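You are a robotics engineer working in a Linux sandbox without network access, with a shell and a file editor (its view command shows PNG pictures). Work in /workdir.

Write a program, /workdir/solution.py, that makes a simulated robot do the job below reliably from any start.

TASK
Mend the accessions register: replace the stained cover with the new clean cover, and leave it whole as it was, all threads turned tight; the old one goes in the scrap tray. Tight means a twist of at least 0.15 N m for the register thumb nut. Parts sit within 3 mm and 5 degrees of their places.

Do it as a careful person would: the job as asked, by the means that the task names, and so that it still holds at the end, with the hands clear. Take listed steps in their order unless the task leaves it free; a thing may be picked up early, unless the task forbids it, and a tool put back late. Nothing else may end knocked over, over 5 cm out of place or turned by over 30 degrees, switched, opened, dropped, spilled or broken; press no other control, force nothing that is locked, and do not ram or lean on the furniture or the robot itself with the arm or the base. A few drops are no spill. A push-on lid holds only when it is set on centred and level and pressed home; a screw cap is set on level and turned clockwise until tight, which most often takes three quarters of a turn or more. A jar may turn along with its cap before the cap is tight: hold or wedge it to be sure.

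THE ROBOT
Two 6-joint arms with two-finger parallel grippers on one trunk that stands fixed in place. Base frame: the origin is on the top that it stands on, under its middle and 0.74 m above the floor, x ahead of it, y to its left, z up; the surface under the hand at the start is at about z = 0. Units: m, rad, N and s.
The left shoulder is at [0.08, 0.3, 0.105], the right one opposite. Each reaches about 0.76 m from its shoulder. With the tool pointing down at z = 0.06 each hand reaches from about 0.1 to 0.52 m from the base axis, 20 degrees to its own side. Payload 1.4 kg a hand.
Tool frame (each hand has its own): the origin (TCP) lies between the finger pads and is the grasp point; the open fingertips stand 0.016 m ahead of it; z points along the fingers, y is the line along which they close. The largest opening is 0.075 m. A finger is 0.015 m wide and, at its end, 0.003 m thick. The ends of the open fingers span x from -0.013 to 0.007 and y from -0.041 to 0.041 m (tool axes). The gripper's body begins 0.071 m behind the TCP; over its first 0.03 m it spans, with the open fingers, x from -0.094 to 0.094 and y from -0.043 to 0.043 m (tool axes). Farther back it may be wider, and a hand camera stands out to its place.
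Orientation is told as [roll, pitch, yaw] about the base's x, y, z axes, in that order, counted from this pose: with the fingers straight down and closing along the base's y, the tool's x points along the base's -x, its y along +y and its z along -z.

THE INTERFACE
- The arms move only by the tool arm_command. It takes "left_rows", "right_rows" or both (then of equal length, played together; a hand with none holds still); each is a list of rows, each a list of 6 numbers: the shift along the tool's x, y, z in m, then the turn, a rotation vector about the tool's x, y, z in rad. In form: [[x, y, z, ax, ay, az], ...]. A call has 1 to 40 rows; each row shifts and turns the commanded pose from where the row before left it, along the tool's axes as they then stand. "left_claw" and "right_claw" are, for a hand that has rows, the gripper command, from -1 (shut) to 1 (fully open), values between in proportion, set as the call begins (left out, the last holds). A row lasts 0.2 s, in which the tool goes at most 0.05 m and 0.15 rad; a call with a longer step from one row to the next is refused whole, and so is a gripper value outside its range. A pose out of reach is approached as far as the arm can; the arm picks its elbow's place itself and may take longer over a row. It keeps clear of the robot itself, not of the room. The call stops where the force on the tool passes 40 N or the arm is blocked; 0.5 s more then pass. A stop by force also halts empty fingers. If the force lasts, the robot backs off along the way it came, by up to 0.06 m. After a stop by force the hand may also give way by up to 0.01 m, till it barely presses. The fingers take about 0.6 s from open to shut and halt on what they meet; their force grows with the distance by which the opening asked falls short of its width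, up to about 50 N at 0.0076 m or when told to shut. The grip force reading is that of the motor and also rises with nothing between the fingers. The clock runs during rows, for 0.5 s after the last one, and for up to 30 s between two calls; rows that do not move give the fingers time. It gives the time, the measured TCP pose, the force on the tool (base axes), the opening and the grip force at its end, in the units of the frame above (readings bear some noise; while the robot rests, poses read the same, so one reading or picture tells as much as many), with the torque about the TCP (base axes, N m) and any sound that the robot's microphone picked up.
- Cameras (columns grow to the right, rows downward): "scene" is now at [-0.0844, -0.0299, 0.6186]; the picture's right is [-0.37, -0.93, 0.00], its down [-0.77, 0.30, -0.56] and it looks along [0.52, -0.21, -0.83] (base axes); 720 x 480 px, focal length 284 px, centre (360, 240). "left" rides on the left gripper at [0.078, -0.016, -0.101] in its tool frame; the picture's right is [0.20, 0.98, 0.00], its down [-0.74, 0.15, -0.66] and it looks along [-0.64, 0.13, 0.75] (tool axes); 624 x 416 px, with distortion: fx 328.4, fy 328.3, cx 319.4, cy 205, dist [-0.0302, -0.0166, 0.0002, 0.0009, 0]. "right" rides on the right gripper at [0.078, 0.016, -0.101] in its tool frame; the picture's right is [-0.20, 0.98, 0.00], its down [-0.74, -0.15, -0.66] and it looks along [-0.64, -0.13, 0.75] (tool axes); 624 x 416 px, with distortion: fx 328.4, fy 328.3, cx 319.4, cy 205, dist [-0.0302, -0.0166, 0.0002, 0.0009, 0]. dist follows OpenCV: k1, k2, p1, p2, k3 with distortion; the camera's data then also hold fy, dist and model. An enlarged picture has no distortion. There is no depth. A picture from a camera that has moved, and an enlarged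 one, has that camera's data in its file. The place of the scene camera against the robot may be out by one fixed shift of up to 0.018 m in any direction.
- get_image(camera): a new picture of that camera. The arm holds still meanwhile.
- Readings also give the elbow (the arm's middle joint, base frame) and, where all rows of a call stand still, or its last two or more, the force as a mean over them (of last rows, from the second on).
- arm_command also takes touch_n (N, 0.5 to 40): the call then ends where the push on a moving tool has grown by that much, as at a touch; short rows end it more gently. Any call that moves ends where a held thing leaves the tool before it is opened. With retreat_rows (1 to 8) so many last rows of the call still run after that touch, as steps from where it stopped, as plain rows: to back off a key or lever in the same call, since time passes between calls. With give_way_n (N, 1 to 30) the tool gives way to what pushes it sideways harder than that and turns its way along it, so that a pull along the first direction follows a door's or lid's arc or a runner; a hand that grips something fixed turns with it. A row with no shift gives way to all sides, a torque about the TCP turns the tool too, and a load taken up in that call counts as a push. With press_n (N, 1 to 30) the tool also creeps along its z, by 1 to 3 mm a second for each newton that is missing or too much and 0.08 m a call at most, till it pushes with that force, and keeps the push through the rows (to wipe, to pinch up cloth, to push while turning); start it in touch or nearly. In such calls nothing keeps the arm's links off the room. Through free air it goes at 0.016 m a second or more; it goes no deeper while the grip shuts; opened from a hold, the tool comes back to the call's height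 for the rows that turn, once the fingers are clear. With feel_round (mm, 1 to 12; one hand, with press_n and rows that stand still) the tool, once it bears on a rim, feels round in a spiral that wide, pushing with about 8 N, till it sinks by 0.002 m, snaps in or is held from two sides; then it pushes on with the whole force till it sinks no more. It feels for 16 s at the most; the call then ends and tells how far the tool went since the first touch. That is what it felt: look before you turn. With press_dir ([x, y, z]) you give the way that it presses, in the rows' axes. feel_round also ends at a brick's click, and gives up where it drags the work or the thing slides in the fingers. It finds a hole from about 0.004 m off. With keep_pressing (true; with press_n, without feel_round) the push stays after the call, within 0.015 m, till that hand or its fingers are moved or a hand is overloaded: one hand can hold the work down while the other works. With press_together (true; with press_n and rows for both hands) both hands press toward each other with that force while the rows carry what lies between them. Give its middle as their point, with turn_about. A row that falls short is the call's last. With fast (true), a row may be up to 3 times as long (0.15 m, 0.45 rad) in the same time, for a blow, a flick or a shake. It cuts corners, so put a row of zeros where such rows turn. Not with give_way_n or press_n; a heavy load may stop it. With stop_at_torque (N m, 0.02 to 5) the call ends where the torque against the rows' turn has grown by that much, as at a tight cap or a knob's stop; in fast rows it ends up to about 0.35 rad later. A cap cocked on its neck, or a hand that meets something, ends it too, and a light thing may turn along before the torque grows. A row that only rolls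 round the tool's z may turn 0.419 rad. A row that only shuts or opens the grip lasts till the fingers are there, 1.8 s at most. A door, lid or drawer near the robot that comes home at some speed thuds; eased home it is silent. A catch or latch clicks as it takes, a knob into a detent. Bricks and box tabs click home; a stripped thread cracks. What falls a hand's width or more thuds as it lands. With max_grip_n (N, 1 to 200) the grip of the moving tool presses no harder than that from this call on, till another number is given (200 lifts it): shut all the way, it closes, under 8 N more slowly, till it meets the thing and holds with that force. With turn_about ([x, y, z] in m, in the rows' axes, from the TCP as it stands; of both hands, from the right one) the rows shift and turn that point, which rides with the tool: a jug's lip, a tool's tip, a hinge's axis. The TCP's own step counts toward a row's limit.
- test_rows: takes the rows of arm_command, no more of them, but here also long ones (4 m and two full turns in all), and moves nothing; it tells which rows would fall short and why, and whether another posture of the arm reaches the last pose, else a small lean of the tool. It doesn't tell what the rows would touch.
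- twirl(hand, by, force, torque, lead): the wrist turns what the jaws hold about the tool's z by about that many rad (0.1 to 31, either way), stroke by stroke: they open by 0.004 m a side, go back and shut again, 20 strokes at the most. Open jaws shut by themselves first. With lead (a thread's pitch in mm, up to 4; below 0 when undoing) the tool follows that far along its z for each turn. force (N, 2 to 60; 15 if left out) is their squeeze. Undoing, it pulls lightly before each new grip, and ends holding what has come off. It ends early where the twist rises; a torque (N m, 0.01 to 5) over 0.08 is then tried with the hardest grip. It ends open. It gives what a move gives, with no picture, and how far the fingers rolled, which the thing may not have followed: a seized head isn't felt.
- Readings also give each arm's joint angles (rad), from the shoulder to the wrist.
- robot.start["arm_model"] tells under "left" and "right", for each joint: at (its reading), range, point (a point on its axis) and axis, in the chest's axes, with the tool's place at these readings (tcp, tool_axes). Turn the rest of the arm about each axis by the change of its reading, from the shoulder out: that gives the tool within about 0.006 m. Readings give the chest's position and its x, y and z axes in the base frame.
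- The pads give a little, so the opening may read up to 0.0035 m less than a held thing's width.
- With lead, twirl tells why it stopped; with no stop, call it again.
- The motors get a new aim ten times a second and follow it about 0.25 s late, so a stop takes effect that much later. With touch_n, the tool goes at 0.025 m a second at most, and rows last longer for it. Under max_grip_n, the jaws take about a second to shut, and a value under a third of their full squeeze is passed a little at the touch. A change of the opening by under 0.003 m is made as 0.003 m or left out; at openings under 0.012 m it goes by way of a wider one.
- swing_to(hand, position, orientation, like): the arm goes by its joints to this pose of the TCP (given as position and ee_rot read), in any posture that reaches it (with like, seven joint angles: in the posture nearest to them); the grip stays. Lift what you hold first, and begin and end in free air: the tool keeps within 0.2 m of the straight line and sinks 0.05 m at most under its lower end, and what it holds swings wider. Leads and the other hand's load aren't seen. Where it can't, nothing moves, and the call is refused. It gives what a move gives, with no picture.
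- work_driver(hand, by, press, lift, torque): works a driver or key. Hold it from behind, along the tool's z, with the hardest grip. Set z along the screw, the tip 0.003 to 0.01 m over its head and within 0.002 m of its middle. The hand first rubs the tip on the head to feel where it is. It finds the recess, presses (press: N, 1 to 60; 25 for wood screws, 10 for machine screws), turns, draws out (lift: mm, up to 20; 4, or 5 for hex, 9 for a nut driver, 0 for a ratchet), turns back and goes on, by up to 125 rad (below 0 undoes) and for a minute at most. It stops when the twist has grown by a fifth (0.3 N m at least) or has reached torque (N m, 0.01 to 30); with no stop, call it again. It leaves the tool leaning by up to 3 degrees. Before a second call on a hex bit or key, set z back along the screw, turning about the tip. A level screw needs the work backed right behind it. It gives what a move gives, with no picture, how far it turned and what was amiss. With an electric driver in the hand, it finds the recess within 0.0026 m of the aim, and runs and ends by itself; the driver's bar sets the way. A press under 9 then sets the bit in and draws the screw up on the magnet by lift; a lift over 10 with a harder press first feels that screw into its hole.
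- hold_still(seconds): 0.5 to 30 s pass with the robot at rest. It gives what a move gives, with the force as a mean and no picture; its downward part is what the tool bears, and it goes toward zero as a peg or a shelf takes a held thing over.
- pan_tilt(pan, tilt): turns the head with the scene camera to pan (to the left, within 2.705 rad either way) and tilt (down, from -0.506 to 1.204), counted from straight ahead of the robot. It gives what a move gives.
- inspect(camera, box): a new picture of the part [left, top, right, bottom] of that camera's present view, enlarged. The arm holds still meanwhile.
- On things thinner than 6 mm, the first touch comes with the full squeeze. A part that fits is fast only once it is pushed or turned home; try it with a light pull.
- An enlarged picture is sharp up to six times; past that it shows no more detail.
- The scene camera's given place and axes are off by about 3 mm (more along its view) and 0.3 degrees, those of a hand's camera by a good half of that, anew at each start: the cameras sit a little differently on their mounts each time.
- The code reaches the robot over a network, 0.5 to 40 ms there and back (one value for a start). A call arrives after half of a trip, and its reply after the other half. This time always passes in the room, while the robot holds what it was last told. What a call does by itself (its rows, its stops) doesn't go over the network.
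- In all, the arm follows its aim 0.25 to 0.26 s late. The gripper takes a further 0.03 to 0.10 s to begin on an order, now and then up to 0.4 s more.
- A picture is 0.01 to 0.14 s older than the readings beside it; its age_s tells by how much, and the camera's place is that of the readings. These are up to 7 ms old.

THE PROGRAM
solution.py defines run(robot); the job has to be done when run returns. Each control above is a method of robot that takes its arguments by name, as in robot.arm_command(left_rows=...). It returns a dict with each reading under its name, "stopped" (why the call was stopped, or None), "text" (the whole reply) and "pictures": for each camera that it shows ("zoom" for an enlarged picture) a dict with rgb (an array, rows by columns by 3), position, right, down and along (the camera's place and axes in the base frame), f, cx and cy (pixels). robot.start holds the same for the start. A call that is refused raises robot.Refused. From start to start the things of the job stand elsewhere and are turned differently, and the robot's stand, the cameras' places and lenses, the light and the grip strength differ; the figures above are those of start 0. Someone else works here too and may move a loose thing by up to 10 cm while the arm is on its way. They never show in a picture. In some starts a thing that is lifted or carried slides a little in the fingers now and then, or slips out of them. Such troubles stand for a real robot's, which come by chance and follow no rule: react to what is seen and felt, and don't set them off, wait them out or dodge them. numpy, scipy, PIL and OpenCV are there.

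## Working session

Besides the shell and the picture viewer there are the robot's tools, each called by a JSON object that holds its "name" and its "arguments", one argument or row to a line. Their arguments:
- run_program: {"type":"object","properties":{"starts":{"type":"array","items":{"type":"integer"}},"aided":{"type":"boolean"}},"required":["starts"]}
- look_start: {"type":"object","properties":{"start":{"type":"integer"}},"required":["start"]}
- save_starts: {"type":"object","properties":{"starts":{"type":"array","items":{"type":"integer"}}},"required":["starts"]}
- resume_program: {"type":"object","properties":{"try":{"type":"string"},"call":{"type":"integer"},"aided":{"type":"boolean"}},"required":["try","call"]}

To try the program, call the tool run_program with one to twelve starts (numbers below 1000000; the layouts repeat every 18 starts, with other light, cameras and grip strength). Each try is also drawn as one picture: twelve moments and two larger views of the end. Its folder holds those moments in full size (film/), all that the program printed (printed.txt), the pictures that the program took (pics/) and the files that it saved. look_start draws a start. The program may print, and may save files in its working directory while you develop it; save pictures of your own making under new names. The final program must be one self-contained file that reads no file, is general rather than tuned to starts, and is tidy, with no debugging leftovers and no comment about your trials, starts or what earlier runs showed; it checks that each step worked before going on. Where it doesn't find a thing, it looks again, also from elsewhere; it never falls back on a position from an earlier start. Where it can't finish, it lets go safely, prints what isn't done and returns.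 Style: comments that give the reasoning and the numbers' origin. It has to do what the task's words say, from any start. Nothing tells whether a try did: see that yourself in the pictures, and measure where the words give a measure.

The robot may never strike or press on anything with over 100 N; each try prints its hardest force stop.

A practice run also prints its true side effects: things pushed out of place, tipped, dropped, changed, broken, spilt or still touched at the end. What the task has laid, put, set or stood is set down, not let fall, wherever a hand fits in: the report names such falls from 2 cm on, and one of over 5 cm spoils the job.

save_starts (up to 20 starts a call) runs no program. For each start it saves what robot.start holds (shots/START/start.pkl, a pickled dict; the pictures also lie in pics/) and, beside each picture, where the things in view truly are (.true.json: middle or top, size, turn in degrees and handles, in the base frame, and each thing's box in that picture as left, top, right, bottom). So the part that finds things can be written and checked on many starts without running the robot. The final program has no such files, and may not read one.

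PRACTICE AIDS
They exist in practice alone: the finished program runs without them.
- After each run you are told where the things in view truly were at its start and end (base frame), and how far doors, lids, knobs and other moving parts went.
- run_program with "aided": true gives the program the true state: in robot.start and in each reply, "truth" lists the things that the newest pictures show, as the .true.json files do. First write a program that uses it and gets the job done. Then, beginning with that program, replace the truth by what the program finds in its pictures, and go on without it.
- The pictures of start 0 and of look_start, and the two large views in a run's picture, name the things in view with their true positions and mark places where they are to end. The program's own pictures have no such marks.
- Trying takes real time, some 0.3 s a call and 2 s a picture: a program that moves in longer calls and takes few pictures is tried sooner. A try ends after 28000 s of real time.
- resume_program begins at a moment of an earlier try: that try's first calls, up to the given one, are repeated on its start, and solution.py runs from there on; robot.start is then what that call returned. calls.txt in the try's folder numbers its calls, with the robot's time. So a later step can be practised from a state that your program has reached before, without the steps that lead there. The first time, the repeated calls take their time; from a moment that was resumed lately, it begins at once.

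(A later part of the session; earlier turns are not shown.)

View /workdir/tmp/m.png

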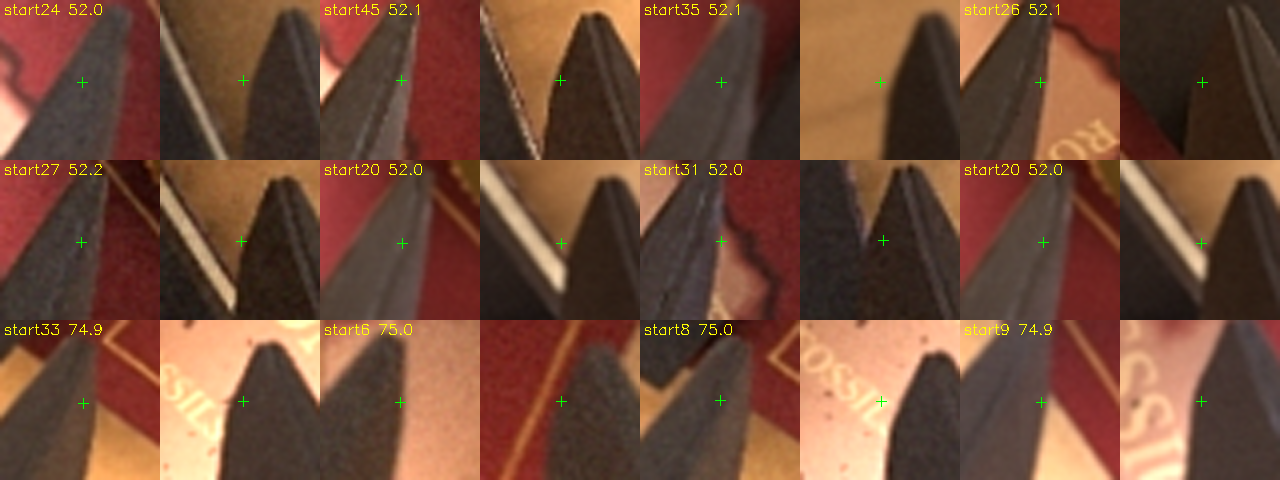

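```bash
cd /workdir; for r in 032_start45 032_start35 029_start26 028_start31 032_start24; do echo $r OK $(grep -c "register_edges OK" runs/$r/trace.txt) FAIL $(grep -c "register_edges FAIL" runs/$r/trace.txt); done; for r in 032_start45 032_start35; do echo; echo $r; grep -B4 -A1 "PRINT Tr" runs/$r/trace.txt | sed -e 's/  */ /g' | cut -c1-125; grep "TIGHT\|comes_off\|=====" runs/$r/trace.txt | cut -c1-60 | tr '\n' ' '; done
```

```text
032_start45 OK 76 FAIL 1
032_start35 OK 82 FAIL 0
029_start26 OK 75 FAIL 0
028_start31 OK 59 FAIL 0
032_start24 OK 16 FAIL 11

032_start45
[187 412] fit cover_edges OK 214 1.000 [-0.5 -0.7 0.3] [ 0.1 -0. -0. ]
[188 416] STOP stopped in row 11 (left hand): the held thing left the tool; the commanded pose is now the measured one
[189 417] mv l 10 tcp [235.9 338.3 54.5] miss [ 3.3 -1.2 -2.4] [ 1 16 -10 -5 -6 3] w 0.000 F [ 0.5 -0.1 -0.8] Mz -0.010
[190 417] fit cover_edges FAIL 139 0.360 [-4.6 -0.7 20. ] [-4.5 -0.6 -0.4]
[190 417] PRINT Trouble: the clean cover has slipped
[190 417] > start_afresh
[0 0] ===== find_things [7 16] ===== draw_near_new_cover [8 18] ===== take_nuts_off [61 154]   comes_off True [121 296]   comes_off True [134 316] ===== scrap_old_cover [169 381] ===== fit_new_cover [275 583] ===== put_nuts_on [314 657]   comes_off False [365 784]   TIGHTENED 1 0.566 -> 0.030 0.520 [393 824]   comes_off True [415 851]   comes_off True [428 870]   comes_off False [470 986]   TIGHTENED 0 0.297 -> -0.111 0.500 [473 990] ===== tighten_in_turn [482 1003]   TIGHTENED 1 0.000 -> -0.006 0.450 [485 1007] ===== check_all 
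032_start35
[12 29] fit cover_edges OK 205 0.980 [ 1.9 -4.7 -2.5] [-1.1 -0.8 0.2]
[13 30] mv l 1 tcp [584. 562.6 20.9] miss [-4.9 -1.4 4.2] [ 1 -8 -5 29 7 -5] w 40.000 F [6.5 2.6 2.3] Mz 0.000
[14 32] mv l 1 tcp [585.1 565.3 18.1] miss [-4.3 1. 0.9] [-3 -6 6 11 3 -4] w 40.000 F [-7.4 -2.2 2.1] Mz -0.020
[15 33] mv l 1 tcp [598.2 566.8 19.8] miss [8.8 2.4 2.6] [ 1 14 -27 -18 0 6] w 40.000 F [-9.6 -2.9 -0.8] Mz -0.020
[15 33] PRINT Trouble: the left hand cannot get down to the clean cover
[15 33] > start_afresh
--
[176 401] > carry left 
[177 406] STOP stopped in row 16 (left hand): the held thing left the tool; the commanded pose is now the measured one
[178 407] mv l 20 tcp [301.4 19.3 63.2] miss [51.3 34. -3.9] [-129 14 -5 -2 -5 -324] w 0.000 F [-0.2 -0.4 -0.1] Mz 0.010
[179 407] fit cover_edges FAIL 10 0.040 [ 5.3 1.5 -0.4] [-1.1 -0.6 -1.1]
[179 407] PRINT Trouble: the stained cover has slipped
[179 407] > start_afresh
--
[190 426] mv l 13 tcp [219.7 406.8 329. ] miss [-0.3 -1.2 -1.5] [-1 -8 12 -5 -7 -5] w 51.500 F [ 1. -0.7 1.2] Mz -0.030
[191 430] mv r 13 tcp [ 207.8 -193.9 325.9] miss [-1.7 1. -3.3] [ -1 0 9 5 -16 -14] w 52.100 F [ 0.6 -2.4 0.9] Mz 0.020
[194 437] mv l 24 tcp [215.4 209.7 332. ] miss [ 2.7 -0.3 1.5] [-15 8 -8 -3 -11 -10] w 51.500 F [ 1.1 1.5 -2.8] Mz -0.060
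[195 443] mv r 23 tcp [ 203.9 -400.5 329.6] miss [-1.8 -2.9 0.4] [-6 2 -3 1 19 19] w 52.100 F [ 0.8 1.4 -3.7] Mz -0.030
[197 444] PRINT Trouble: the thumb nut cannot be found
[197 444] > start_afresh
--
[340 714] fit register_edges OK 181 1.000 [ 0.7 0.4 -0.1] [ 0. -0.1 0.2]
[340 714] load in register [-90.4 42.9 20.7] tilt 1.300
[341 716] STOP stopped in row 7 (left hand): the held thing left the tool; the commanded pose is now the measured one
[342 717] mv l 4 T tcp [457.6 145.1 76.5] miss [ 1.4 0.9 -5.9] [ 1 14 -1 -7 8 -15] w 0.900 F [-0.2 0.5 0.1] Mz 0.020
[342 717] PRINT Trouble: a thumb nut has slipped
[342 717] > start_afresh
[0 0] ===== find_things [7 16] ===== draw_near_new_cover [23 51] ===== take_nuts_off [83 203]   comes_off True [145 343]   comes_off True [158 365] ===== scrap_old_cover [244 530] ===== fit_new_cover [289 619] ===== put_nuts_on [330 698]   comes_off True [426 932]   TIGHTENED 1 0.763 -> -0.042 0.460 [460 980]   comes_off False [507 1104]   TIGHTENED 0 0.632 -> -0.038 0.540 [510 1108] ===== tighten_in_turn [520 1123]   TIGHTENED 1 0.000 -> -0.114 0.490 [531 1141]   TIGHTENED 0 0.000 -> -0.015 0.450 [534 1145] ===== check_all 
```

```bash
cd /workdir && wc -l src/*.py && cat src/p4_arm.py
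```

```text
  122 src/p1_head.py
  217 src/p2_fit.py
  163 src/p3_scene.py
  378 src/p4_arm.py
  362 src/p5_bench.py
  623 src/p6_job.py
 1865 total
# ------------------------------------------------------------------------------------ the arms

JOINTS = [0, 1, 3, 4, 5, 6]          # the third of the seven angles belongs to no real joint
SHOULDER, WRIST_PITCH, WRIST_YAW, WRIST_ROLL = 1, 3, 4, 5
# How far each joint trails its command while it slides (rad, at a reach of 0.37 m), and how stiffly
# its motor pulls (N m per rad); both measured by stepping the joints and reading angle and force.
FRICTION = np.array([7, 21, 19, 14, 13.5, 12]) * 1e-3
STIFFNESS = np.array([80, 80, 80, 10, 10, 10])
STILL = [0.0] * 6
# A figure for the wrist that takes the fingers up to 4 mm off in every direction, and back through the middle.
JIGGLE = np.sin(np.arange(1, 25)[:, None] * np.pi / 12 * [0, 0, 0, 2, 3, 1]) * [0, 0, 0, 0.02, 0.02, 0.015]
# The left hand in its tool frame, as balls of x, y, z and radius: body, camera and fingers.
HAND_BALLS = np.array([[-0.044, 0, -0.145, 0.045], [-0.044, 0, -0.095, 0.052], [0.02, 0, -0.105, 0.035],
                       [0.078, -0.018, -0.116, 0.028], [-0.01, 0.032, -0.057, 0.03], [-0.01, -0.032, -0.057, 0.03],
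                       [0, 0.025, -0.002, 0.018], [0, -0.025, -0.002, 0.018]])
HAND = slice(-len(HAND_BALLS), None)
FOOT_PLATE = 0.055, 0.1


class Chain:
    """An arm's kinematics as its motors see it. All methods work on whole batches."""

    def __init__(self, model, chest):
        self.home = np.array(model['at'])[JOINTS]
        self.low, self.high = np.array(model['range'])[JOINTS].T
        self.points = np.array(model['point'])[JOINTS] + chest
        self.axes = np.array(model['axis'])[JOINTS]
        self.axes /= norm(self.axes, axis=1)[:, None]
        self.cross = np.cross(np.eye(3), self.axes[:, None])
        axes = Rotation.from_matrix(np.array(model['tool_axes']).T).as_matrix()
        self.tool = pose(np.add(model['tcp'], chest), axes)
        self.base = self.points[0] * [1, 1, 0]

    def forward(self, angles):
        """The tool's poses, and a point on each joint's axis with that axis."""
        turns = np.atleast_2d(angles) - self.home
        rotation, shift = np.tile(np.eye(3), (len(turns), 1, 1)), np.zeros((len(turns), 3))
        points, axes = [], []
        for turn, point, axis, cross in zip(turns.T[..., None, None], self.points, self.axes, self.cross):
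            points.append(rotation @ point + shift)
            axes.append(rotation @ axis)
            rotation = rotation @ (np.eye(3) + np.sin(turn) * cross + (1 - np.cos(turn)) * cross @ cross)
            shift = points[-1] - rotation @ point
        tools = np.tile(np.eye(4), (len(turns), 1, 1))
        tools[:, :3, :3], tools[:, :3, 3] = rotation @ self.tool[:3, :3], rotation @ self.tool[:3, 3] + shift
        return tools, np.stack(points, 1), np.stack(axes, 1)

    def jacobian(self, angles, point):
        """How a point that rides on the tool moves with each joint."""
        _, points, axes = self.forward(angles)
        return np.cross(axes[0], point - points[0]).T

    def inverse(self, goals, seed=None):
        """Newton's method from an elbow-up posture; also tells which goals it has reached."""
        if seed is None:
            reach, home_reach = goals[:, :3, 3] - self.base, self.tool[:3, 3] - self.base
            swing = np.arctan2(reach[:, 1], reach[:, 0]) - np.arctan2(home_reach[1], home_reach[0])
            angles = np.tile(np.r_[self.home[0], 0.3, 1.7, 1.1, self.home[4:]], (len(goals), 1))
            angles[:, 0] += swing * np.sign(self.axes[0, 2])
            angles[:, 5] += wrap(tool_yaw(goals) - tool_yaw(self.tool) - swing) * np.sign(self.axes[5, 2])
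        else:
            angles = np.tile(seed, (len(goals), 1))
        busy = np.arange(len(goals))
        for _ in range(12):
            tools, points, axes = self.forward(angles[busy])
            turn = np.cross(tools[:, :3, :3], goals[busy, :3, :3], axis=1).sum(2) / 2
            miss = np.c_[goals[busy, :3, 3] - tools[:, :3, 3], turn]
            columns = np.concatenate([np.cross(axes, tools[:, None, :3, 3] - points), axes], 2)
            normal = columns @ columns.swapaxes(1, 2) + 1e-8 * np.eye(6)
            step = np.linalg.solve(normal, columns @ miss[..., None])[..., 0]
            size = abs(step).max(1)
            angles[busy] += step * (0.5 / np.maximum(size, 0.5))[:, None]
            busy = busy[size > 1e-4]
            if not len(busy):
                break
        angles[:, 5] = wrap(angles[:, 5])
        return angles, ~np.isin(np.arange(len(goals)), busy)

    def spare(self, angles):
        """How far the nearest joint is from its stop."""
        return np.minimum(angles - self.low, self.high - angles).min(-1)


class Arm:
    """One arm, commanded in true poses.

    What the readings get wrong is estimated by a Kalman filter. Its state holds the joints'
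    zero offsets, their passing play, the camera's seat, the shift between this arm and the
    scene camera, and the pose of the thing last looked at.
    """

    OFFSET, PLAY, SEAT, SHIFT, TARGET = slice(0, 6), slice(6, 12), slice(12, 15), slice(15, 18), slice(18, 24)
    PLAY_SIZE = 0.003        # rad; the scatter of camera poses at equal readings
    MARGIN = 0.04            # rad kept from a joint's stop, for the lead that friction needs

    def __init__(self, robot, side):
        self.robot, self.side = robot, side
        self.chain = Chain(robot.start['arm_model'][side], np.array(robot.start['chest position']))
        # The sizes of the errors are those of the robot's description.
        self.error = np.zeros(24)
        self.doubt = np.diag(np.repeat([0.015, 0.035, self.PLAY_SIZE, 0.0015, 0.012, 0.002, 0],
                                       [3, 3, 6, 3, 2, 1, 6]) ** 2)
        self.other = self.target = self.mount = self.lens = None
        self.load = self.held = None      # the thing in the jaws, and its pose in the camera's frame
        self.angles = self.chain.home
        self.take_reading(robot.start)
        self.aim = self.angles.copy()     # the joints' command: rows only shift it, so it must be tracked
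        self.drag = np.ones(6)            # this arm's friction, as a share of the usual

    def take_reading(self, reply):
        self.reply = reply
        rotation = Rotation.from_euler('xyz', self.reading('ee_rot')).as_matrix() @ FINGERS_DOWN
        self.read_pose = pose(self.reading('position'), rotation)
        # The pose is told with more digits than the angles.
        angles = self.chain.inverse(self.read_pose[None], self.reading('joint angles')[JOINTS])[0][0]
        moved, self.angles = abs(angles - self.angles), angles
        keep = np.ones(24)
        keep[self.PLAY] = np.exp(-moved / 0.1 - min(moved.sum() / 0.1, 0.2))
        self.error *= keep
        self.doubt = self.doubt * np.outer(keep, keep) + np.diag((1 - keep ** 2) * self.PLAY_SIZE ** 2)
        self.doubt[self.OFFSET, self.OFFSET] += np.diag(0.001 ** 2 * moved)    # sag varies with posture

    def reading(self, name):
        return np.array(self.reply[f'{self.side}_{name}'])

    @property
    def width(self):
        return float(self.reading('width'))

    def tool_at(self, angles, error=None):
        error = self.error if error is None else error
        tools = self.chain.forward(angles + error[..., self.OFFSET] + error[..., self.PLAY])[0]
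        tools[:, :3, 3] += error[..., self.SHIFT]
        return tools

    @property
    def tool(self):
        return self.tool_at(self.angles)[0]

    @property
    def base(self):
        return self.chain.base + self.error[self.SHIFT]

    def body(self, angles=None):
        """Centres and radii of balls that fill the arm, sized from pictures of it."""
        angles = self.angles if angles is None else angles
        tools, joints, axes = self.chain.forward(angles + self.error[self.OFFSET])
        base, shoulder, elbow, wrist, knuckle, _ = joints.swapaxes(0, 1)
        knee = elbow + 0.2 * np.cross(wrist - elbow, axes[:, 2])        # the forearm is cranked
        links = [(base * [1, 1, 0.3], base, 2, 0.055), (shoulder, elbow, 7, 0.045), (elbow, knee, 2, 0.055),
                 (knee, wrist, 7, 0.042), (wrist, knuckle, 2, 0.045)]
        hand = HAND_BALLS * [1, 1 if self.side == 'left' else -1, 1, 1]
        centres = [np.linspace(start, end, count, axis=1) for start, end, count, _ in links]
        centres.append(hand[:, :3] @ tools[:, :3, :3].swapaxes(1, 2) + tools[:, None, :3, 3])
        radii = np.repeat([link[3] for link in links], [link[2] for link in links])
        return np.concatenate(centres, 1) + self.error[self.SHIFT], np.r_[radii, hand[:, 3]]

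    def own_room(self, angles):
        """How far the hand is from its own base, upper arm and foot plate. Below zero, the robot won't go on."""
        centres, radii = self.body(angles)
        apart = norm(centres[:, HAND, None] - centres[:, None, :9], axis=3) - radii[HAND, None] - radii[:9]
        tips = centres[:, -2:] - self.base
        plate = np.hypot(np.maximum(outside(tips, *FOOT_PLATE), 0), np.maximum(tips[..., 2] - 0.02, 0)) - 0.03
        return np.minimum(apart.min((1, 2)), plate.min(1))

    def solve(self, goals, margin=MARGIN):
        """The readings at which the tool truly has these poses, and which of them can be had."""
        angles, reached = self.chain.inverse(pose(-self.error[self.SHIFT]) @ np.asarray(goals))
        angles -= self.error[self.OFFSET] + self.error[self.PLAY]
        return angles, reached & (self.chain.spare(angles) > margin)

    def solve_leaning(self, goals, most):
        """As solve, but the tool may lean outward about its TCP: that lengthens the reach."""
        goals = np.array(goals)
        angles, reached = self.solve(goals)
        for lean in np.arange(0.02, most + 1e-6, 0.02):
            short = np.flatnonzero(~reached)
            if not len(short):
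                break
            axes = np.cross(goals[short, :3, 3] - self.base, UP)
            leaning = goals[short]
            leaning[:, :3, :3] = spin(lean * axes / norm(axes, axis=1)[:, None]) @ leaning[:, :3, :3]
            angles[short], reached[short] = self.solve(leaning)
        return angles, reached

    # ---- moving

    def send(self, aims, opening=None, wait=0, **options):
        """Command these joint angles row by row, after so many rows of waiting for the jaws."""
        aims = np.clip(aims, self.chain.low + 0.005, self.chain.high - 0.005)
        poses = self.chain.forward(np.vstack([self.aim, aims]))[0]
        longest = np.array([0.049, 0.147]) * (3 if options.get('fast') else 1)
        rows = [STILL] * wait
        for start, end in zip(poses, poses[1:]):
            twist = gap(start, end)
            count = int(max(norm(twist[:3]) / longest[0], norm(twist[3:]) / longest[1])) + 1
            for part in range(count):
                axes = nudged(start, twist * part / count)[:3, :3]
                rows.append(np.r_[twist[:3] @ axes, twist[3:] @ axes] / count)
        # Two rows at rest let the arm arrive, and give the force as a mean.
        rows = np.array(rows + [STILL] * 2).tolist()
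        if opening is not None:
            options[self.side + '_claw'] = 2 * opening / FULL_OPENING - 1
        for first in range(0, len(rows), 40):
            reply = self.robot.arm_command(**{self.side + '_rows': rows[first:first + 40]}, **options)
            # A stop sets both arms' commands to where they are. A row that falls short does so for one.
            halted = [self, self.other] if reply['stopped'] else [self] if 'out of reach' in reply['text'] else []
            if halted:
                reply = self.robot.hold_still(seconds=0.5)
            for arm in (self, self.other):
                arm.take_reading(reply)
                arm.aim = arm.angles.copy() if arm in halted else arm.aim
            if halted:
                return False
        self.aim = aims[-1]
        return True

    def friction(self, angles):
        """The shoulder's friction grows with its load, and so with the reach."""
        reach = norm((self.tool_at(angles)[0, :3, 3] - self.base)[:2])
        return FRICTION * self.drag * [1, reach / 0.37, 1, 1, 1, 1]

    def follow(self, path, touching=False, **options):
        """Go through these angles, each joint's command running ahead by its friction.

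        A joint that is not to move keeps its command, so friction holds it exactly in place.
        """
        friction, lead, aims = self.friction(path[-1]), self.aim - self.angles, []
        for before, after in zip([self.angles, *path], path):
            # Two milliradians of travel swing the lead all the way over.
            share = np.minimum(abs(after - before) / 0.002, 1)
            lead = lead + share * (np.sign(after - before) * friction - lead)
            if not aims and not options.get('fast'):
                aims.append(before + lead)
            aims.append(after + lead)
        if not self.send(np.array(aims), **options):
            return False
        if not touching and not options.get('fast'):
            # A joint that slid freely to the end trails by just its friction. So its miss tells
            # how wrong the friction and the tracked command are; less surely after a long swing.
            way = np.sign(lead) * (abs(lead) > 0.99 * friction)
            overshoot = way * (self.angles - path[-1]) * (0.8 if len(path) < 10 else 0.3)
            self.drag = np.clip(self.drag - 0.2 * np.clip(overshoot / FRICTION, -0.4, 0.4), 0.6, 1.5)
            self.aim = self.aim + way * (overshoot + self.friction(path[-1]) - friction)
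        return True

    def line(self, goal, step=0.03, lean=0.1, **options):
        """Go straight to a pose, about that far in each row."""
        start = self.tool
        twist = gap(start, goal)
        count = int(1.3 * max(norm(twist[:3]) / step, norm(twist[3:]) / 0.11)) + 1
        path, reached = self.solve_leaning([nudged(start, twist * share) for share in eased(count)], lean)
        if not reached[-1] or abs(np.diff(np.vstack([self.angles, path[reached]]), axis=0)).max() > 1:
            raise Trouble(f'the {self.side} hand cannot reach')
        return self.follow(path[reached], **options)

    def settle(self, goal, within=0.002):
        """Go straight to a pose, and again while the TCP is farther than that from it."""
        for _ in range(3):
            miss = gap(self.tool, goal)
            if norm(miss[:3]) < within and abs(miss[5]) < 0.03:
                return
            self.line(goal, step=0.015, lean=0.3)

    def dip_steps(self, goal, point):
        """The turns of shoulder and wrist that take a point of the load to its place at that pose."""
        here = self.load_pose @ pose(point)
        angles = self.angles + self.error[self.OFFSET]
        slopes = np.vstack([self.chain.jacobian(angles, here[:3, 3] - self.error[self.SHIFT]),
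                            self.chain.forward(angles)[2][0, :, 2]])
        steps, joints = np.zeros(6), [SHOULDER, WRIST_PITCH, WRIST_YAW, WRIST_ROLL]
        steps[joints] = np.linalg.solve(slopes[:, joints], gap(here, goal @ pose(point))[[0, 1, 2, 5]])
        return steps

    def take_aim(self, goal, point):
        """Inch the wrist till a dip of the shoulder alone will do. True if it was so already.

        Friction makes the big joints miss by millimetres, but a step of 0.002 rad in the wrist
        is only 0.4 mm at the fingers.
        """
        for attempt in range(6):
            steps = self.dip_steps(goal, point)
            way = np.sign(steps) * (abs(steps) > [1, 1, 1, 0.002, 0.002, 0.006])
            if not way.any():
                return attempt == 0
            # A joint that already pulls that way follows one to one; another is turned round gently.
            lead = np.maximum(way * (self.aim - self.angles), 0.8 * self.friction(self.angles))
            self.send(np.where(way, self.angles + steps + way * lead, self.aim)[None])
        return False

    def dip(self, goal, point, depth):
        """Turn the shoulder alone till the load just bears on that pose, and jiggle it on by that depth."""
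        start, shoulder = self.angles, np.arange(6) == SHOULDER
        touch = start + shoulder * self.dip_steps(raised(goal, -0.0015), point)
        end = start + shoulder * self.dip_steps(raised(goal, -depth), point)
        self.follow(start + eased(6)[:, None] * (touch - start), touching=True)
        self.follow(np.linspace(touch, end, len(JIGGLE)) + JIGGLE, touching=True)

    def jiggle(self, goal):
        """Work the load down to a pose. Under a light push it slips off whatever edge it has caught on."""
        end, reached = self.solve_leaning([goal], 0.1)
        if not reached[0]:
            raise Trouble(f'the {self.side} hand cannot reach')
        self.follow(np.linspace(self.angles, end[0], len(JIGGLE)) + JIGGLE, touching=True)

    def turn_load(self, angle):
        """Turn the command about the load's own axis, so that whatever push there is stays as it is."""
        load = self.chain.forward(self.aim)[0][0] @ inv(self.grip)
        poses = np.array([load @ level(0 * UP, share * angle) @ self.grip for share in eased(4)])
        self.send(self.chain.inverse(poses, self.aim)[0])

    def jaws(self, opening, force=None):
        options = {} if force is None else {'max_grip_n': force}
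        self.send(self.aim[None], opening=opening, **options)

    # ---- looking

    def picture(self, around=None):
        """A picture from the hand's camera, or an enlarged one about a point of the base frame."""
        if around is None:
            view = self.lens = View(self.robot.get_image(camera=self.side)['pictures'][self.side])
        else:
            box = self.lens.box(place(inv(self.camera()), around), 240)
            view = View(self.robot.inspect(camera=self.side, box=box)['pictures']['zoom'])
        self.mount = inv(self.read_pose) @ self.lens.pose if self.mount is None else self.mount
        for part in hand_outline(self.width):
            view.hide(place(inv(self.mount), part))
        return view

    def camera(self, error=None):
        error = self.error if error is None else error
        return self.tool_at(self.angles, error)[0] @ pose(error[self.SEAT]) @ self.mount

    @property
    def grip(self):
        """The tool's pose in the frame of its load."""
        return inv(pose(self.error[self.SEAT]) @ self.mount @ self.held)

    @property
    def load_pose(self):
        return self.camera() @ self.held

    def measure(self, thing, view, tries=1):
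        """Fit a thing that lies still. That corrects both its pose and the arm's errors."""
        error, doubt = self.error.copy(), self.doubt.copy()
        if self.target is not thing or thing.witness is not self:
            doubt[self.TARGET], doubt[:, self.TARGET] = 0, 0
        doubt[self.TARGET, self.TARGET] += np.diag(thing.doubt ** 2)

        def sighted(state):
            return inv(self.camera(state)) @ nudged(thing.pose, state[self.TARGET])

        guess = sighted(error)
        slope = np.array([gap(guess, sighted(error + 1e-5 * unit)) / 1e-5 for unit in np.eye(24)]).T
        spread = slope @ doubt @ slope.T
        fit = Fit(view, thing.edges, guess, spread, tries)
        if not fit.convincing:
            return False
        gain = doubt @ slope.T @ inv(spread)
        for _ in range(3):            # repeated, because errors of degrees are not quite linear
            error = error + gain @ gap(sighted(error), fit.pose)
        thing.lies(nudged(thing.pose, error[self.TARGET]), 0.0004)
        thing.witness, self.target, error[self.TARGET] = self, thing, 0
        self.error, self.doubt = error, doubt - gain @ (spread - fit.doubt) @ gain.T
        return True


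def hand_outline(width):
    """Convex parts of the hand in the tool's frame, a little large, as its camera sees them."""
    parts = [box_corners((-0.094, 0.02), (-0.05, 0.05), (-0.10, -0.071))]
    for side in (-1, 1):
        inner = side * (width / 2 - 0.001)
        tip = box_corners((-0.011, 0.007), (inner, inner + side * 0.006), (FINGERTIP + 0.001,))
        root = box_corners((-0.03, 0.015), (inner, inner + side * 0.032), (-0.07,))
        parts.append(np.vstack([tip, root]))
    return parts
```

```bash
cd /workdir && cat src/p5_bench.py
```

```text
# ------------------------------------------------------------------- looking round and moving

REST = np.array([0, -0.55, 1.45, 1.45, np.pi / 2, 0])    # folded up within 0.22 m of its base
COVER_SIZE = HALF_LENGTH, HALF_WIDTH
RIM = np.array([(x, y, 0) for x in np.linspace(-1, 1, 5) for y in np.linspace(-1, 1, 4) if max(abs(x), abs(y)) == 1])
COVER_RIM = RIM * (*COVER_SIZE, 0)
POSTS = np.array([(BAR_X, -HOLE_Y, BAR_TOP), (BAR_X, HOLE_Y, BAR_TOP)])     # in a cover's frame
POLE = np.array([(0, 0, 0.02), (-0.02, 0, 0.1), (-0.04, 0, 0.18)])          # the head's, as balls
LIKENESS = 0.44          # a thing that is half hidden scores 0.5; nothing else in view scores over 0.42
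ARM_GAP = 0.014          # the robot stops by itself when the arms' balls come this near
SPACE = 0.03             # kept round a moving arm, which strays by up to 0.015 m from its path


class Bench:
    """The robot at its table: what is known of the things, and how to get about among them."""

    def __init__(self, robot):
        self.robot = robot
        self.arms = [Arm(robot, side) for side in ('left', 'right')]
        self.arms[0].other, self.arms[1].other = self.arms[::-1]
        self.room = Room()
        self.register = Thing('register', register_edges, COVER_SIZE)
        self.old = Thing('stained cover', cover_edges, COVER_SIZE)
        self.new = Thing('clean cover', cover_edges, COVER_SIZE)
        self.tray = Thing('scrap tray', None, TRAY_HALF)
        self.nuts = [Thing('thumb nut', nut_edges, (NUT_RADIUS, NUT_RADIUS)) for _ in POSTS]
        self.top = self.old                   # the cover that is on the posts, if any
        self.turns_out = [0.0, 0.0]           # how far each nut is from its seat; None when it is off
        self.head = View(robot.start['pictures']['scene'])
        self.eye_error = None                 # how much higher the scene camera is than it says

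    # ---- the scene camera

    def scene(self, around=None, span=0.36):
        """A picture from the head, or an enlarged one of that span about a point."""
        if around is None:
            view = self.head = View(self.robot.get_image(camera='scene')['pictures']['scene'])
        else:
            point = place(inv(self.head.pose), around)
            box = self.head.box(point, int(span * self.head.focal[0] / point[2]))
            view = View(self.robot.inspect(camera='scene', box=box)['pictures']['zoom'])
        view.pose[2, 3] += self.eye_error or 0
        for arm in self.arms:
            centres, radii = arm.body()
            view.hide_balls(centres[0], radii + 0.006)
            if arm.load:
                view.hide(place(inv(view.pose) @ arm.load_pose, arm.load.corners(0.005)))
        return view

    def fit_in_scene(self, edges, guess, tilt_doubt):
        """A list of the pose that an enlarged picture confirms, or an empty one."""
        view = self.scene(guess[:3, 3])
        axes = np.kron(np.eye(2), view.pose[:3, :3])
        doubt = np.diag(np.array([0.008, 0.008, 0.012, tilt_doubt, tilt_doubt, 0.06]) ** 2)
        fit = Fit(view, edges, inv(view.pose) @ guess, axes.T @ doubt @ axes, tries=16)
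        return [view.pose @ fit.pose] if fit.convincing else []

    def spot_register(self):
        overhead = Overhead(self.head, PAGES_TOP + 0.004)
        guess, score = overhead.find_cover(self.top is self.old) if self.top else overhead.find_pages()
        if not self.top and np.cos(heading(guess) - heading(self.register.pose)) < 0:
            guess = guess @ level(0 * UP, np.pi)
        found = score > LIKENESS and self.fit_in_scene(self.register.edges, raised(guess, PAGES_TOP), 0.005)
        if not found:
            return not self.top and self.spot_cover_on_pages()
        if self.eye_error is None:
            # The register's size in the picture tells its distance, and so the camera's true height.
            self.eye_error = PAGES_TOP - found[0][2, 3]
            self.head.pose[2, 3] += self.eye_error
        self.register.lies(level((*found[0][:2, 3], PAGES_TOP), heading(found[0])), 0.005)
        return True

    def spot_cover_on_pages(self):
        """A loose cover may hide the register. If it lies flat and square on it, it is on the posts."""
        for cover in (self.new, self.old):
            if self.spot_cover(cover) and cover.pose[2, 3] > 0.008 and self.register.distance(cover.pose[:3, 3]) < 0.06:
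                if (abs(gap(self.register.pose, cover.pose)) < [0.008, 0.008, 0.004, 0.03, 0.03, 0.05]).all():
                    self.bind(cover)
                return True
        return False

    def spot_cover(self, cover):
        """Find a loose cover: flat on the table, else higher and tilted, as it may lie after a slip."""
        for height, tilt in ((0, 0.03), (PAGES_TOP, 0.03), (0.015, 0.15), (0.035, 0.15)):
            guess, score = Overhead(self.head, height + 0.005).find_cover(cover is self.old)
            found = score > LIKENESS and self.fit_in_scene(cover_edges, raised(guess, height), tilt)
            if found and found[0][2, 3] < 0.003 and tilt_of(found[0]) < 0.04:
                cover.lies(level((*found[0][:2, 3], 0), heading(found[0])), 0.005)
            elif found:
                cover.lies(found[0], 0.005, tilt=0.03)
            if found:
                return True
        return False

    def spot_tray(self):
        """In full view it scores over 0.8, and other things up to 0.52. A poor view can only show that it has moved."""
        found, score = Overhead(self.head, TRAY_RIM * 0.6).find_tray()
        moved = self.tray.pose is not None and 0.015 < norm(found[:2, 3] - self.tray.pose[:2, 3]) < 0.13
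        if score > (0.4 if moved else 0.65):
            self.tray.lies(found, 0.004)
        return score > 0.65

    def along_sight(self, points, height):
        """Where the scene camera's lines of sight through these points cross a height."""
        eye = self.head.pose[:3, 3]
        return eye + (points - eye) * (height - eye[2]) / (points[..., 2:] - eye[2])

    def spot_nut(self, post):
        """Check on a nut. If it is gone from its place, take the nearest one that isn't the other."""
        middle = 0.7 * NUT_HEIGHT
        feet = [nut.pose[:3, 3] if turns is None else place(self.register.pose, POSTS[index])
                for index, (nut, turns) in enumerate(zip(self.nuts, self.turns_out))]
        own, other = self.along_sight(np.array([feet[post], feet[1 - post]]) + middle * UP, middle)
        overhead = Overhead(self.head, middle)
        if not overhead.seen[cells(own)]:
            return False
        if self.turns_out[post] is not None and (norm(overhead.find_nuts(0.35) - own[:2], axis=1) < 0.016).any():
            return True
        found = np.insert(overhead.find_nuts(0.5), 2, middle, axis=1)
        found = found[(norm(found - other, axis=1) > 0.016) & (self.room.tall[cells(found)] == 0)]
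        distances = norm(found - own, axis=1)
        if not (distances < 0.25).any():
            return False
        self.turns_out[post] = None
        self.nuts[post].lies(level(self.resting_place(found[distances.argmin()], middle), 0), 0.005)
        return True

    def resting_place(self, sighted, middle):
        """The foot of a nut that shows at that point: on the highest surface in the line of sight."""
        register = self.register.pose
        surfaces = [(raised(register @ pose(post * [1, 1, 0]), POST_TOP - POST_CONE - PAGES_TOP), 0.006, 0.006)
                    for post in POSTS]
        for cover in (self.old, self.new):
            frame = register if cover is self.top else cover.pose
            surfaces += [(frame @ pose((BAR_X, 0, BAR_TOP)), BAR_HALF, HALF_WIDTH), (raised(frame, BOARD), *COVER_SIZE)]
        surfaces += [(register, *COVER_SIZE), (raised(self.tray.pose, TRAY_FLOOR), *TRAY_HALF), (pose(), 9, 9)]
        for frame, *size in sorted(surfaces, key=lambda surface: -surface[0][2, 3]):
            foot = self.along_sight(sighted, frame[2, 3] + middle) - middle * UP
            if outside(place(inv(frame), foot), *size) < 0:
                return foot

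    def spot(self, thing):
        if thing in self.nuts:
            return self.spot_nut(self.nuts.index(thing))
        if thing is self.top:
            thing.lies(self.register.pose, 0.005)
            return True
        return {self.register: self.spot_register, self.tray: self.spot_tray}.get(thing, lambda: self.spot_cover(thing))()

    def survey(self, things):
        """Find these things; for what is hidden, turn the head and the folded arms to either side."""
        pan, tilt = self.robot.start['head pan, tilt']
        for side in (0, 1, -1):
            for arm in self.arms:
                self.rest(arm, 0.6 * side)
            self.robot.pan_tilt(pan=pan + 0.3 * side, tilt=tilt)
            self.scene()
            # Covers and nuts are sought in relation to the register, so they wait for it.
            if self.register in things and not self.spot(self.register):
                continue
            things = [thing for thing in things if thing is not self.register and not self.spot(thing)]
            if not things:
                return
        raise Trouble(f'the {things[0].name} cannot be found')

    def bind(self, cover):
        """Note which cover is on the posts, or None."""
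        self.top, self.register.edges = cover, register_edges if cover else page_edges

    # ---- routes

    def clearance(self, arm, angles, loads=None):
        """For each posture, how much room the arm has, and its load at those poses."""
        centres, radii = arm.body(angles)
        others, other_radii = arm.other.body()
        fixed, fixed_radii = np.vstack([others[0], POLE]), np.r_[other_radii + ARM_GAP, [0.05] * len(POLE)]

        def between(points, balls, ball_radii):
            distances = cdist(points.reshape(-1, 3), balls) - ball_radii
            return distances.min(1).reshape(points.shape[:2])

        room = (np.minimum(self.room.clearance(centres), between(centres, fixed, fixed_radii)) - radii).min(1)
        room = np.minimum(room, arm.own_room(angles) + 0.005)
        if loads is not None:
            own_base = arm.base + np.outer((0.03, 0.09), UP)
            rim = (RIM * (*arm.load.half_size, 0)) @ loads[:, :3, :3].swapaxes(1, 2) + loads[:, None, :3, 3]
            free = np.minimum(between(rim, fixed, fixed_radii), between(rim, own_base, 0.055))
            room = np.minimum(room, np.minimum(free, self.room.clearance(rim)).min(1))
        return room

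    @staticmethod
    def routes(arm, start, end):
        """Ways between two postures: the plain one first, then bent ones, or with the roll early or late."""
        travel = abs(end - start) / [0.09, 0.08, 0.09, 0.12, 0.12, 0.14]      # rad in a row
        share = eased(int(1.5 * travel.max()) + 4)[:, None]
        bump = np.sin(np.pi * share) ** 0.6
        middle = (start + end) / 2
        tool = arm.tool_at(middle)[0]
        outward = spin(bearing(tool[:3, 3] - arm.base) * UP)[0:3, 0]
        for out, up in ((0, 0), (0, 0.04), (-0.06, 0.02), (0.05, 0), (-0.12, 0.04)):
            via, reached = arm.solve_leaning([pose(out * outward + up * UP) @ tool], 0.6)
            if out == up == 0:
                via, reached = middle, True
            for timing in (share, 1 - (1 - share) ** 2, share ** 2) if reached else ():
                path = start + share * (end - start) + bump * (via - middle)
                path[:, WRIST_ROLL] = (start + timing * (end - start))[:, WRIST_ROLL]
                yield path

    @staticmethod
    def roomiest(options):
        """Of pairs of a path and the room along it, the first that is nowhere tighter than it must be."""
        best, most = None, -np.inf
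        for path, room in options:
            if room.min() > min(SPACE, room[0] - 0.004, room[-1] - 0.004):
                return path
            if room.min() > most:
                best, most = path, room.min()
        if most < -0.015:
            raise Trouble('the way is blocked')
        return best

    def swing(self, arm, end):
        """Take an empty hand to a posture, above the low things and clear of the tall ones."""
        def options():
            for path in self.routes(arm, arm.angles, end):
                above = arm.tool_at(path)[:, 2, 3] - FINGERTIP - POST_TOP
                yield path, np.minimum(self.clearance(arm, path), above)

        if not arm.follow(self.roomiest(options())):
            raise Trouble(f'the {arm.side} arm was stopped on its way')

    def travel(self, arm, goal):
        angles, reached = arm.solve_leaning([goal], 0.7)
        if not reached[0]:
            raise Trouble(f'the {arm.side} hand cannot reach')
        self.swing(arm, angles[0])

    def rise(self, arm):
        """Straight up, till the fingertips are well over the nuts."""
        missing = POST_TOP + FINGERTIP + 0.025 - arm.tool[2, 3]
        if missing > 0.005:
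            arm.line(raised(arm.tool, missing), step=0.015, lean=0.5)

    def rest(self, arm, turn=0.0):
        goal = REST + [turn * np.sign(arm.chain.axes[0, 2]), 0, 0, 0, 0, 0]
        if abs(arm.angles - goal).max() > 0.1:
            self.rise(arm)
            self.swing(arm, goal)

    # ---- taking hold

    def view_of(self, arm, thing, frame):
        """A picture from the hand. A nut is small, so it takes an enlarged one."""
        view = arm.picture(frame[:3, 3] + NUT_HEIGHT * UP if thing in self.nuts else None)
        if arm.load and arm.load is not thing:
            view.hide(place(arm.held, arm.load.corners(0.001)))
        return view

    def look(self, arm, thing, tries=1):
        """Measure a thing; if it isn't just where it was, seek it 0.01 m or so round about."""
        view = self.view_of(arm, thing, thing.pose)
        if not arm.measure(thing, view, tries):
            thing.lies(thing.pose, 0.007, tilt=thing.doubt[3])
            if not arm.measure(thing, view, 30):
                raise Trouble(f'the {thing.name} is not where it was')

    def approach(self, arm, thing, grip, opening):
        """Bring the open hand to a grip that is given in the thing's frame, measuring on the way."""
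        self.rise(arm)
        arm.jaws(opening)
        self.travel(arm, raised(thing.pose @ grip, max(0.05, 0.085 - (thing.pose @ grip)[2, 3])))
        self.look(arm, thing, tries=20)
        arm.line(raised(thing.pose @ grip, 0.018), lean=0.4)
        self.look(arm, thing, tries=3)
        arm.settle(thing.pose @ grip)
        if norm(gap(arm.tool, thing.pose @ grip)[:3]) > 0.008:
            raise Trouble(f'the {arm.side} hand cannot get down to the {thing.name}')

    def take(self, arm, thing, width, force):
        """Shut the jaws on a thing, and note how it sits in them while its height is still known."""
        arm.jaws(0, force)
        # The pads give by up to 0.0035 m.
        if not width - 0.0045 < arm.width < width + 0.003:
            raise Trouble(f'the jaws missed the {thing.name}')
        thing.lies(thing.pose, 0.002, tilt=0 if thing in self.nuts else 0.01)
        self.look(arm, thing, tries=8)
        arm.load, arm.held = thing, inv(arm.camera()) @ thing.pose

    def check_load(self, arm):
        """Make sure that the load is still there, and measure it anew: it may have slid."""
        thing, down = arm.load, arm.camera()[2, :3]
        view = self.view_of(arm, thing, arm.load_pose)
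        doubts = [np.diag(np.repeat([0.003 if thing in self.nuts else 0.006, 0.05], 3) ** 2)]
        if thing in self.nuts:
            # A nut's size tells its distance only roughly, so it is first taken to have slid straight down.
            doubts.insert(0, block_diag(0.003 ** 2 * np.outer(down, down) + 0.0002 ** 2 * np.eye(3), 1e-5 * np.eye(3)))
        for doubt in doubts:
            fit = Fit(view, thing.edges, arm.held, doubt, tries=10)
            if fit.convincing and arm.width > 0.018:
                arm.held = fit.pose
                return
        raise Trouble(f'the {thing.name} has slipped')

    def carrying_height(self, load, poses):
        """Only just clear of what is beneath, so that a load that slips comes to no harm.

        The arm sways by 5 mm, and a cover's free end by twice as much.
        """
        posts = (place(self.register.pose, POSTS)[:, :2] - poses[:, None, :2, 3]) @ poses[:, :2, :2]
        rims = (RIM * (*load.half_size, 0)) @ poses[:, :3, :3].swapaxes(1, 2) + poses[:, None, :3, 3]
        beside = np.minimum(self.register.distance(rims), self.tray.distance(rims)).min(1)
        beneath = np.maximum(np.interp(outside(posts, *load.half_size).min(1), (0.035, 0.09), (POST_TOP, NUT_HEIGHT)),
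                             np.interp(beside, (0.02, 0.06), (TRAY_RIM, NUT_HEIGHT)))
        return beneath + (0.014 if load in self.nuts else 0.023)

    def lift(self, arm):
        height = self.carrying_height(arm.load, arm.load_pose[None])[0]
        arm.line(raised(arm.tool, height - arm.load_pose[2, 3]), step=0.005, lean=0.3)

    def carry(self, arm, goal):
        """Carry the load, level and low, to above a pose."""
        lean = 0.3 if arm.load in self.nuts else 0.08

        def above(poses):
            heights = self.carrying_height(arm.load, poses)
            return np.array([level((*frame[:2, 3], z), heading(frame)) for frame, z in zip(poses, heights)])

        def options():
            for path in self.routes(arm, arm.angles, end[0]):
                poses = above(arm.tool_at(path) @ inv(arm.grip))
                path, reached = arm.solve_leaning(poses @ arm.grip, lean)
                if reached.mean() > 0.9 and reached[-1]:
                    yield path[reached], self.clearance(arm, path[reached], poses[reached])

        end, reached = arm.solve_leaning(above(goal[None]) @ arm.grip, lean)
        if not reached[0]:
            raise Trouble(f'the {arm.side} hand cannot reach')
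        through = arm.follow(self.roomiest(options()))
        self.check_load(arm)
        if not through:
            raise Trouble(f'the {arm.load.name} was stopped on its way')

    def put_down(self, arm, goal, opening):
        """Lower the load to a pose, and 3 mm on so that it surely rests; let go only if it lies flat there."""
        arm.line(raised(goal, 0.004) @ arm.grip, step=0.01, touching=True)
        arm.line(raised(goal, -0.003) @ arm.grip, step=0.004, touching=True)
        self.check_load(arm)
        # At full reach the arm's errors alone seem to lift a cover's corner by up to 0.01 m.
        thing = arm.load
        rise = place(arm.load_pose, RIM * (*thing.half_size, 0))[:, 2].max() - goal[2, 3]
        if rise > (0.008 if thing in self.nuts else 0.014):
            raise Trouble(f'something is under the {thing.name}')
        self.let_go(arm, opening)
        thing.lies(level((*thing.pose[:2, 3], goal[2, 3]), heading(thing.pose)), 0.003)

    def let_go(self, arm, opening):
        thing, arm.load = arm.load, None
        thing.lies(arm.load_pose, 0.002, tilt=0.02)
        arm.jaws(opening)
        self.rise(arm)
```

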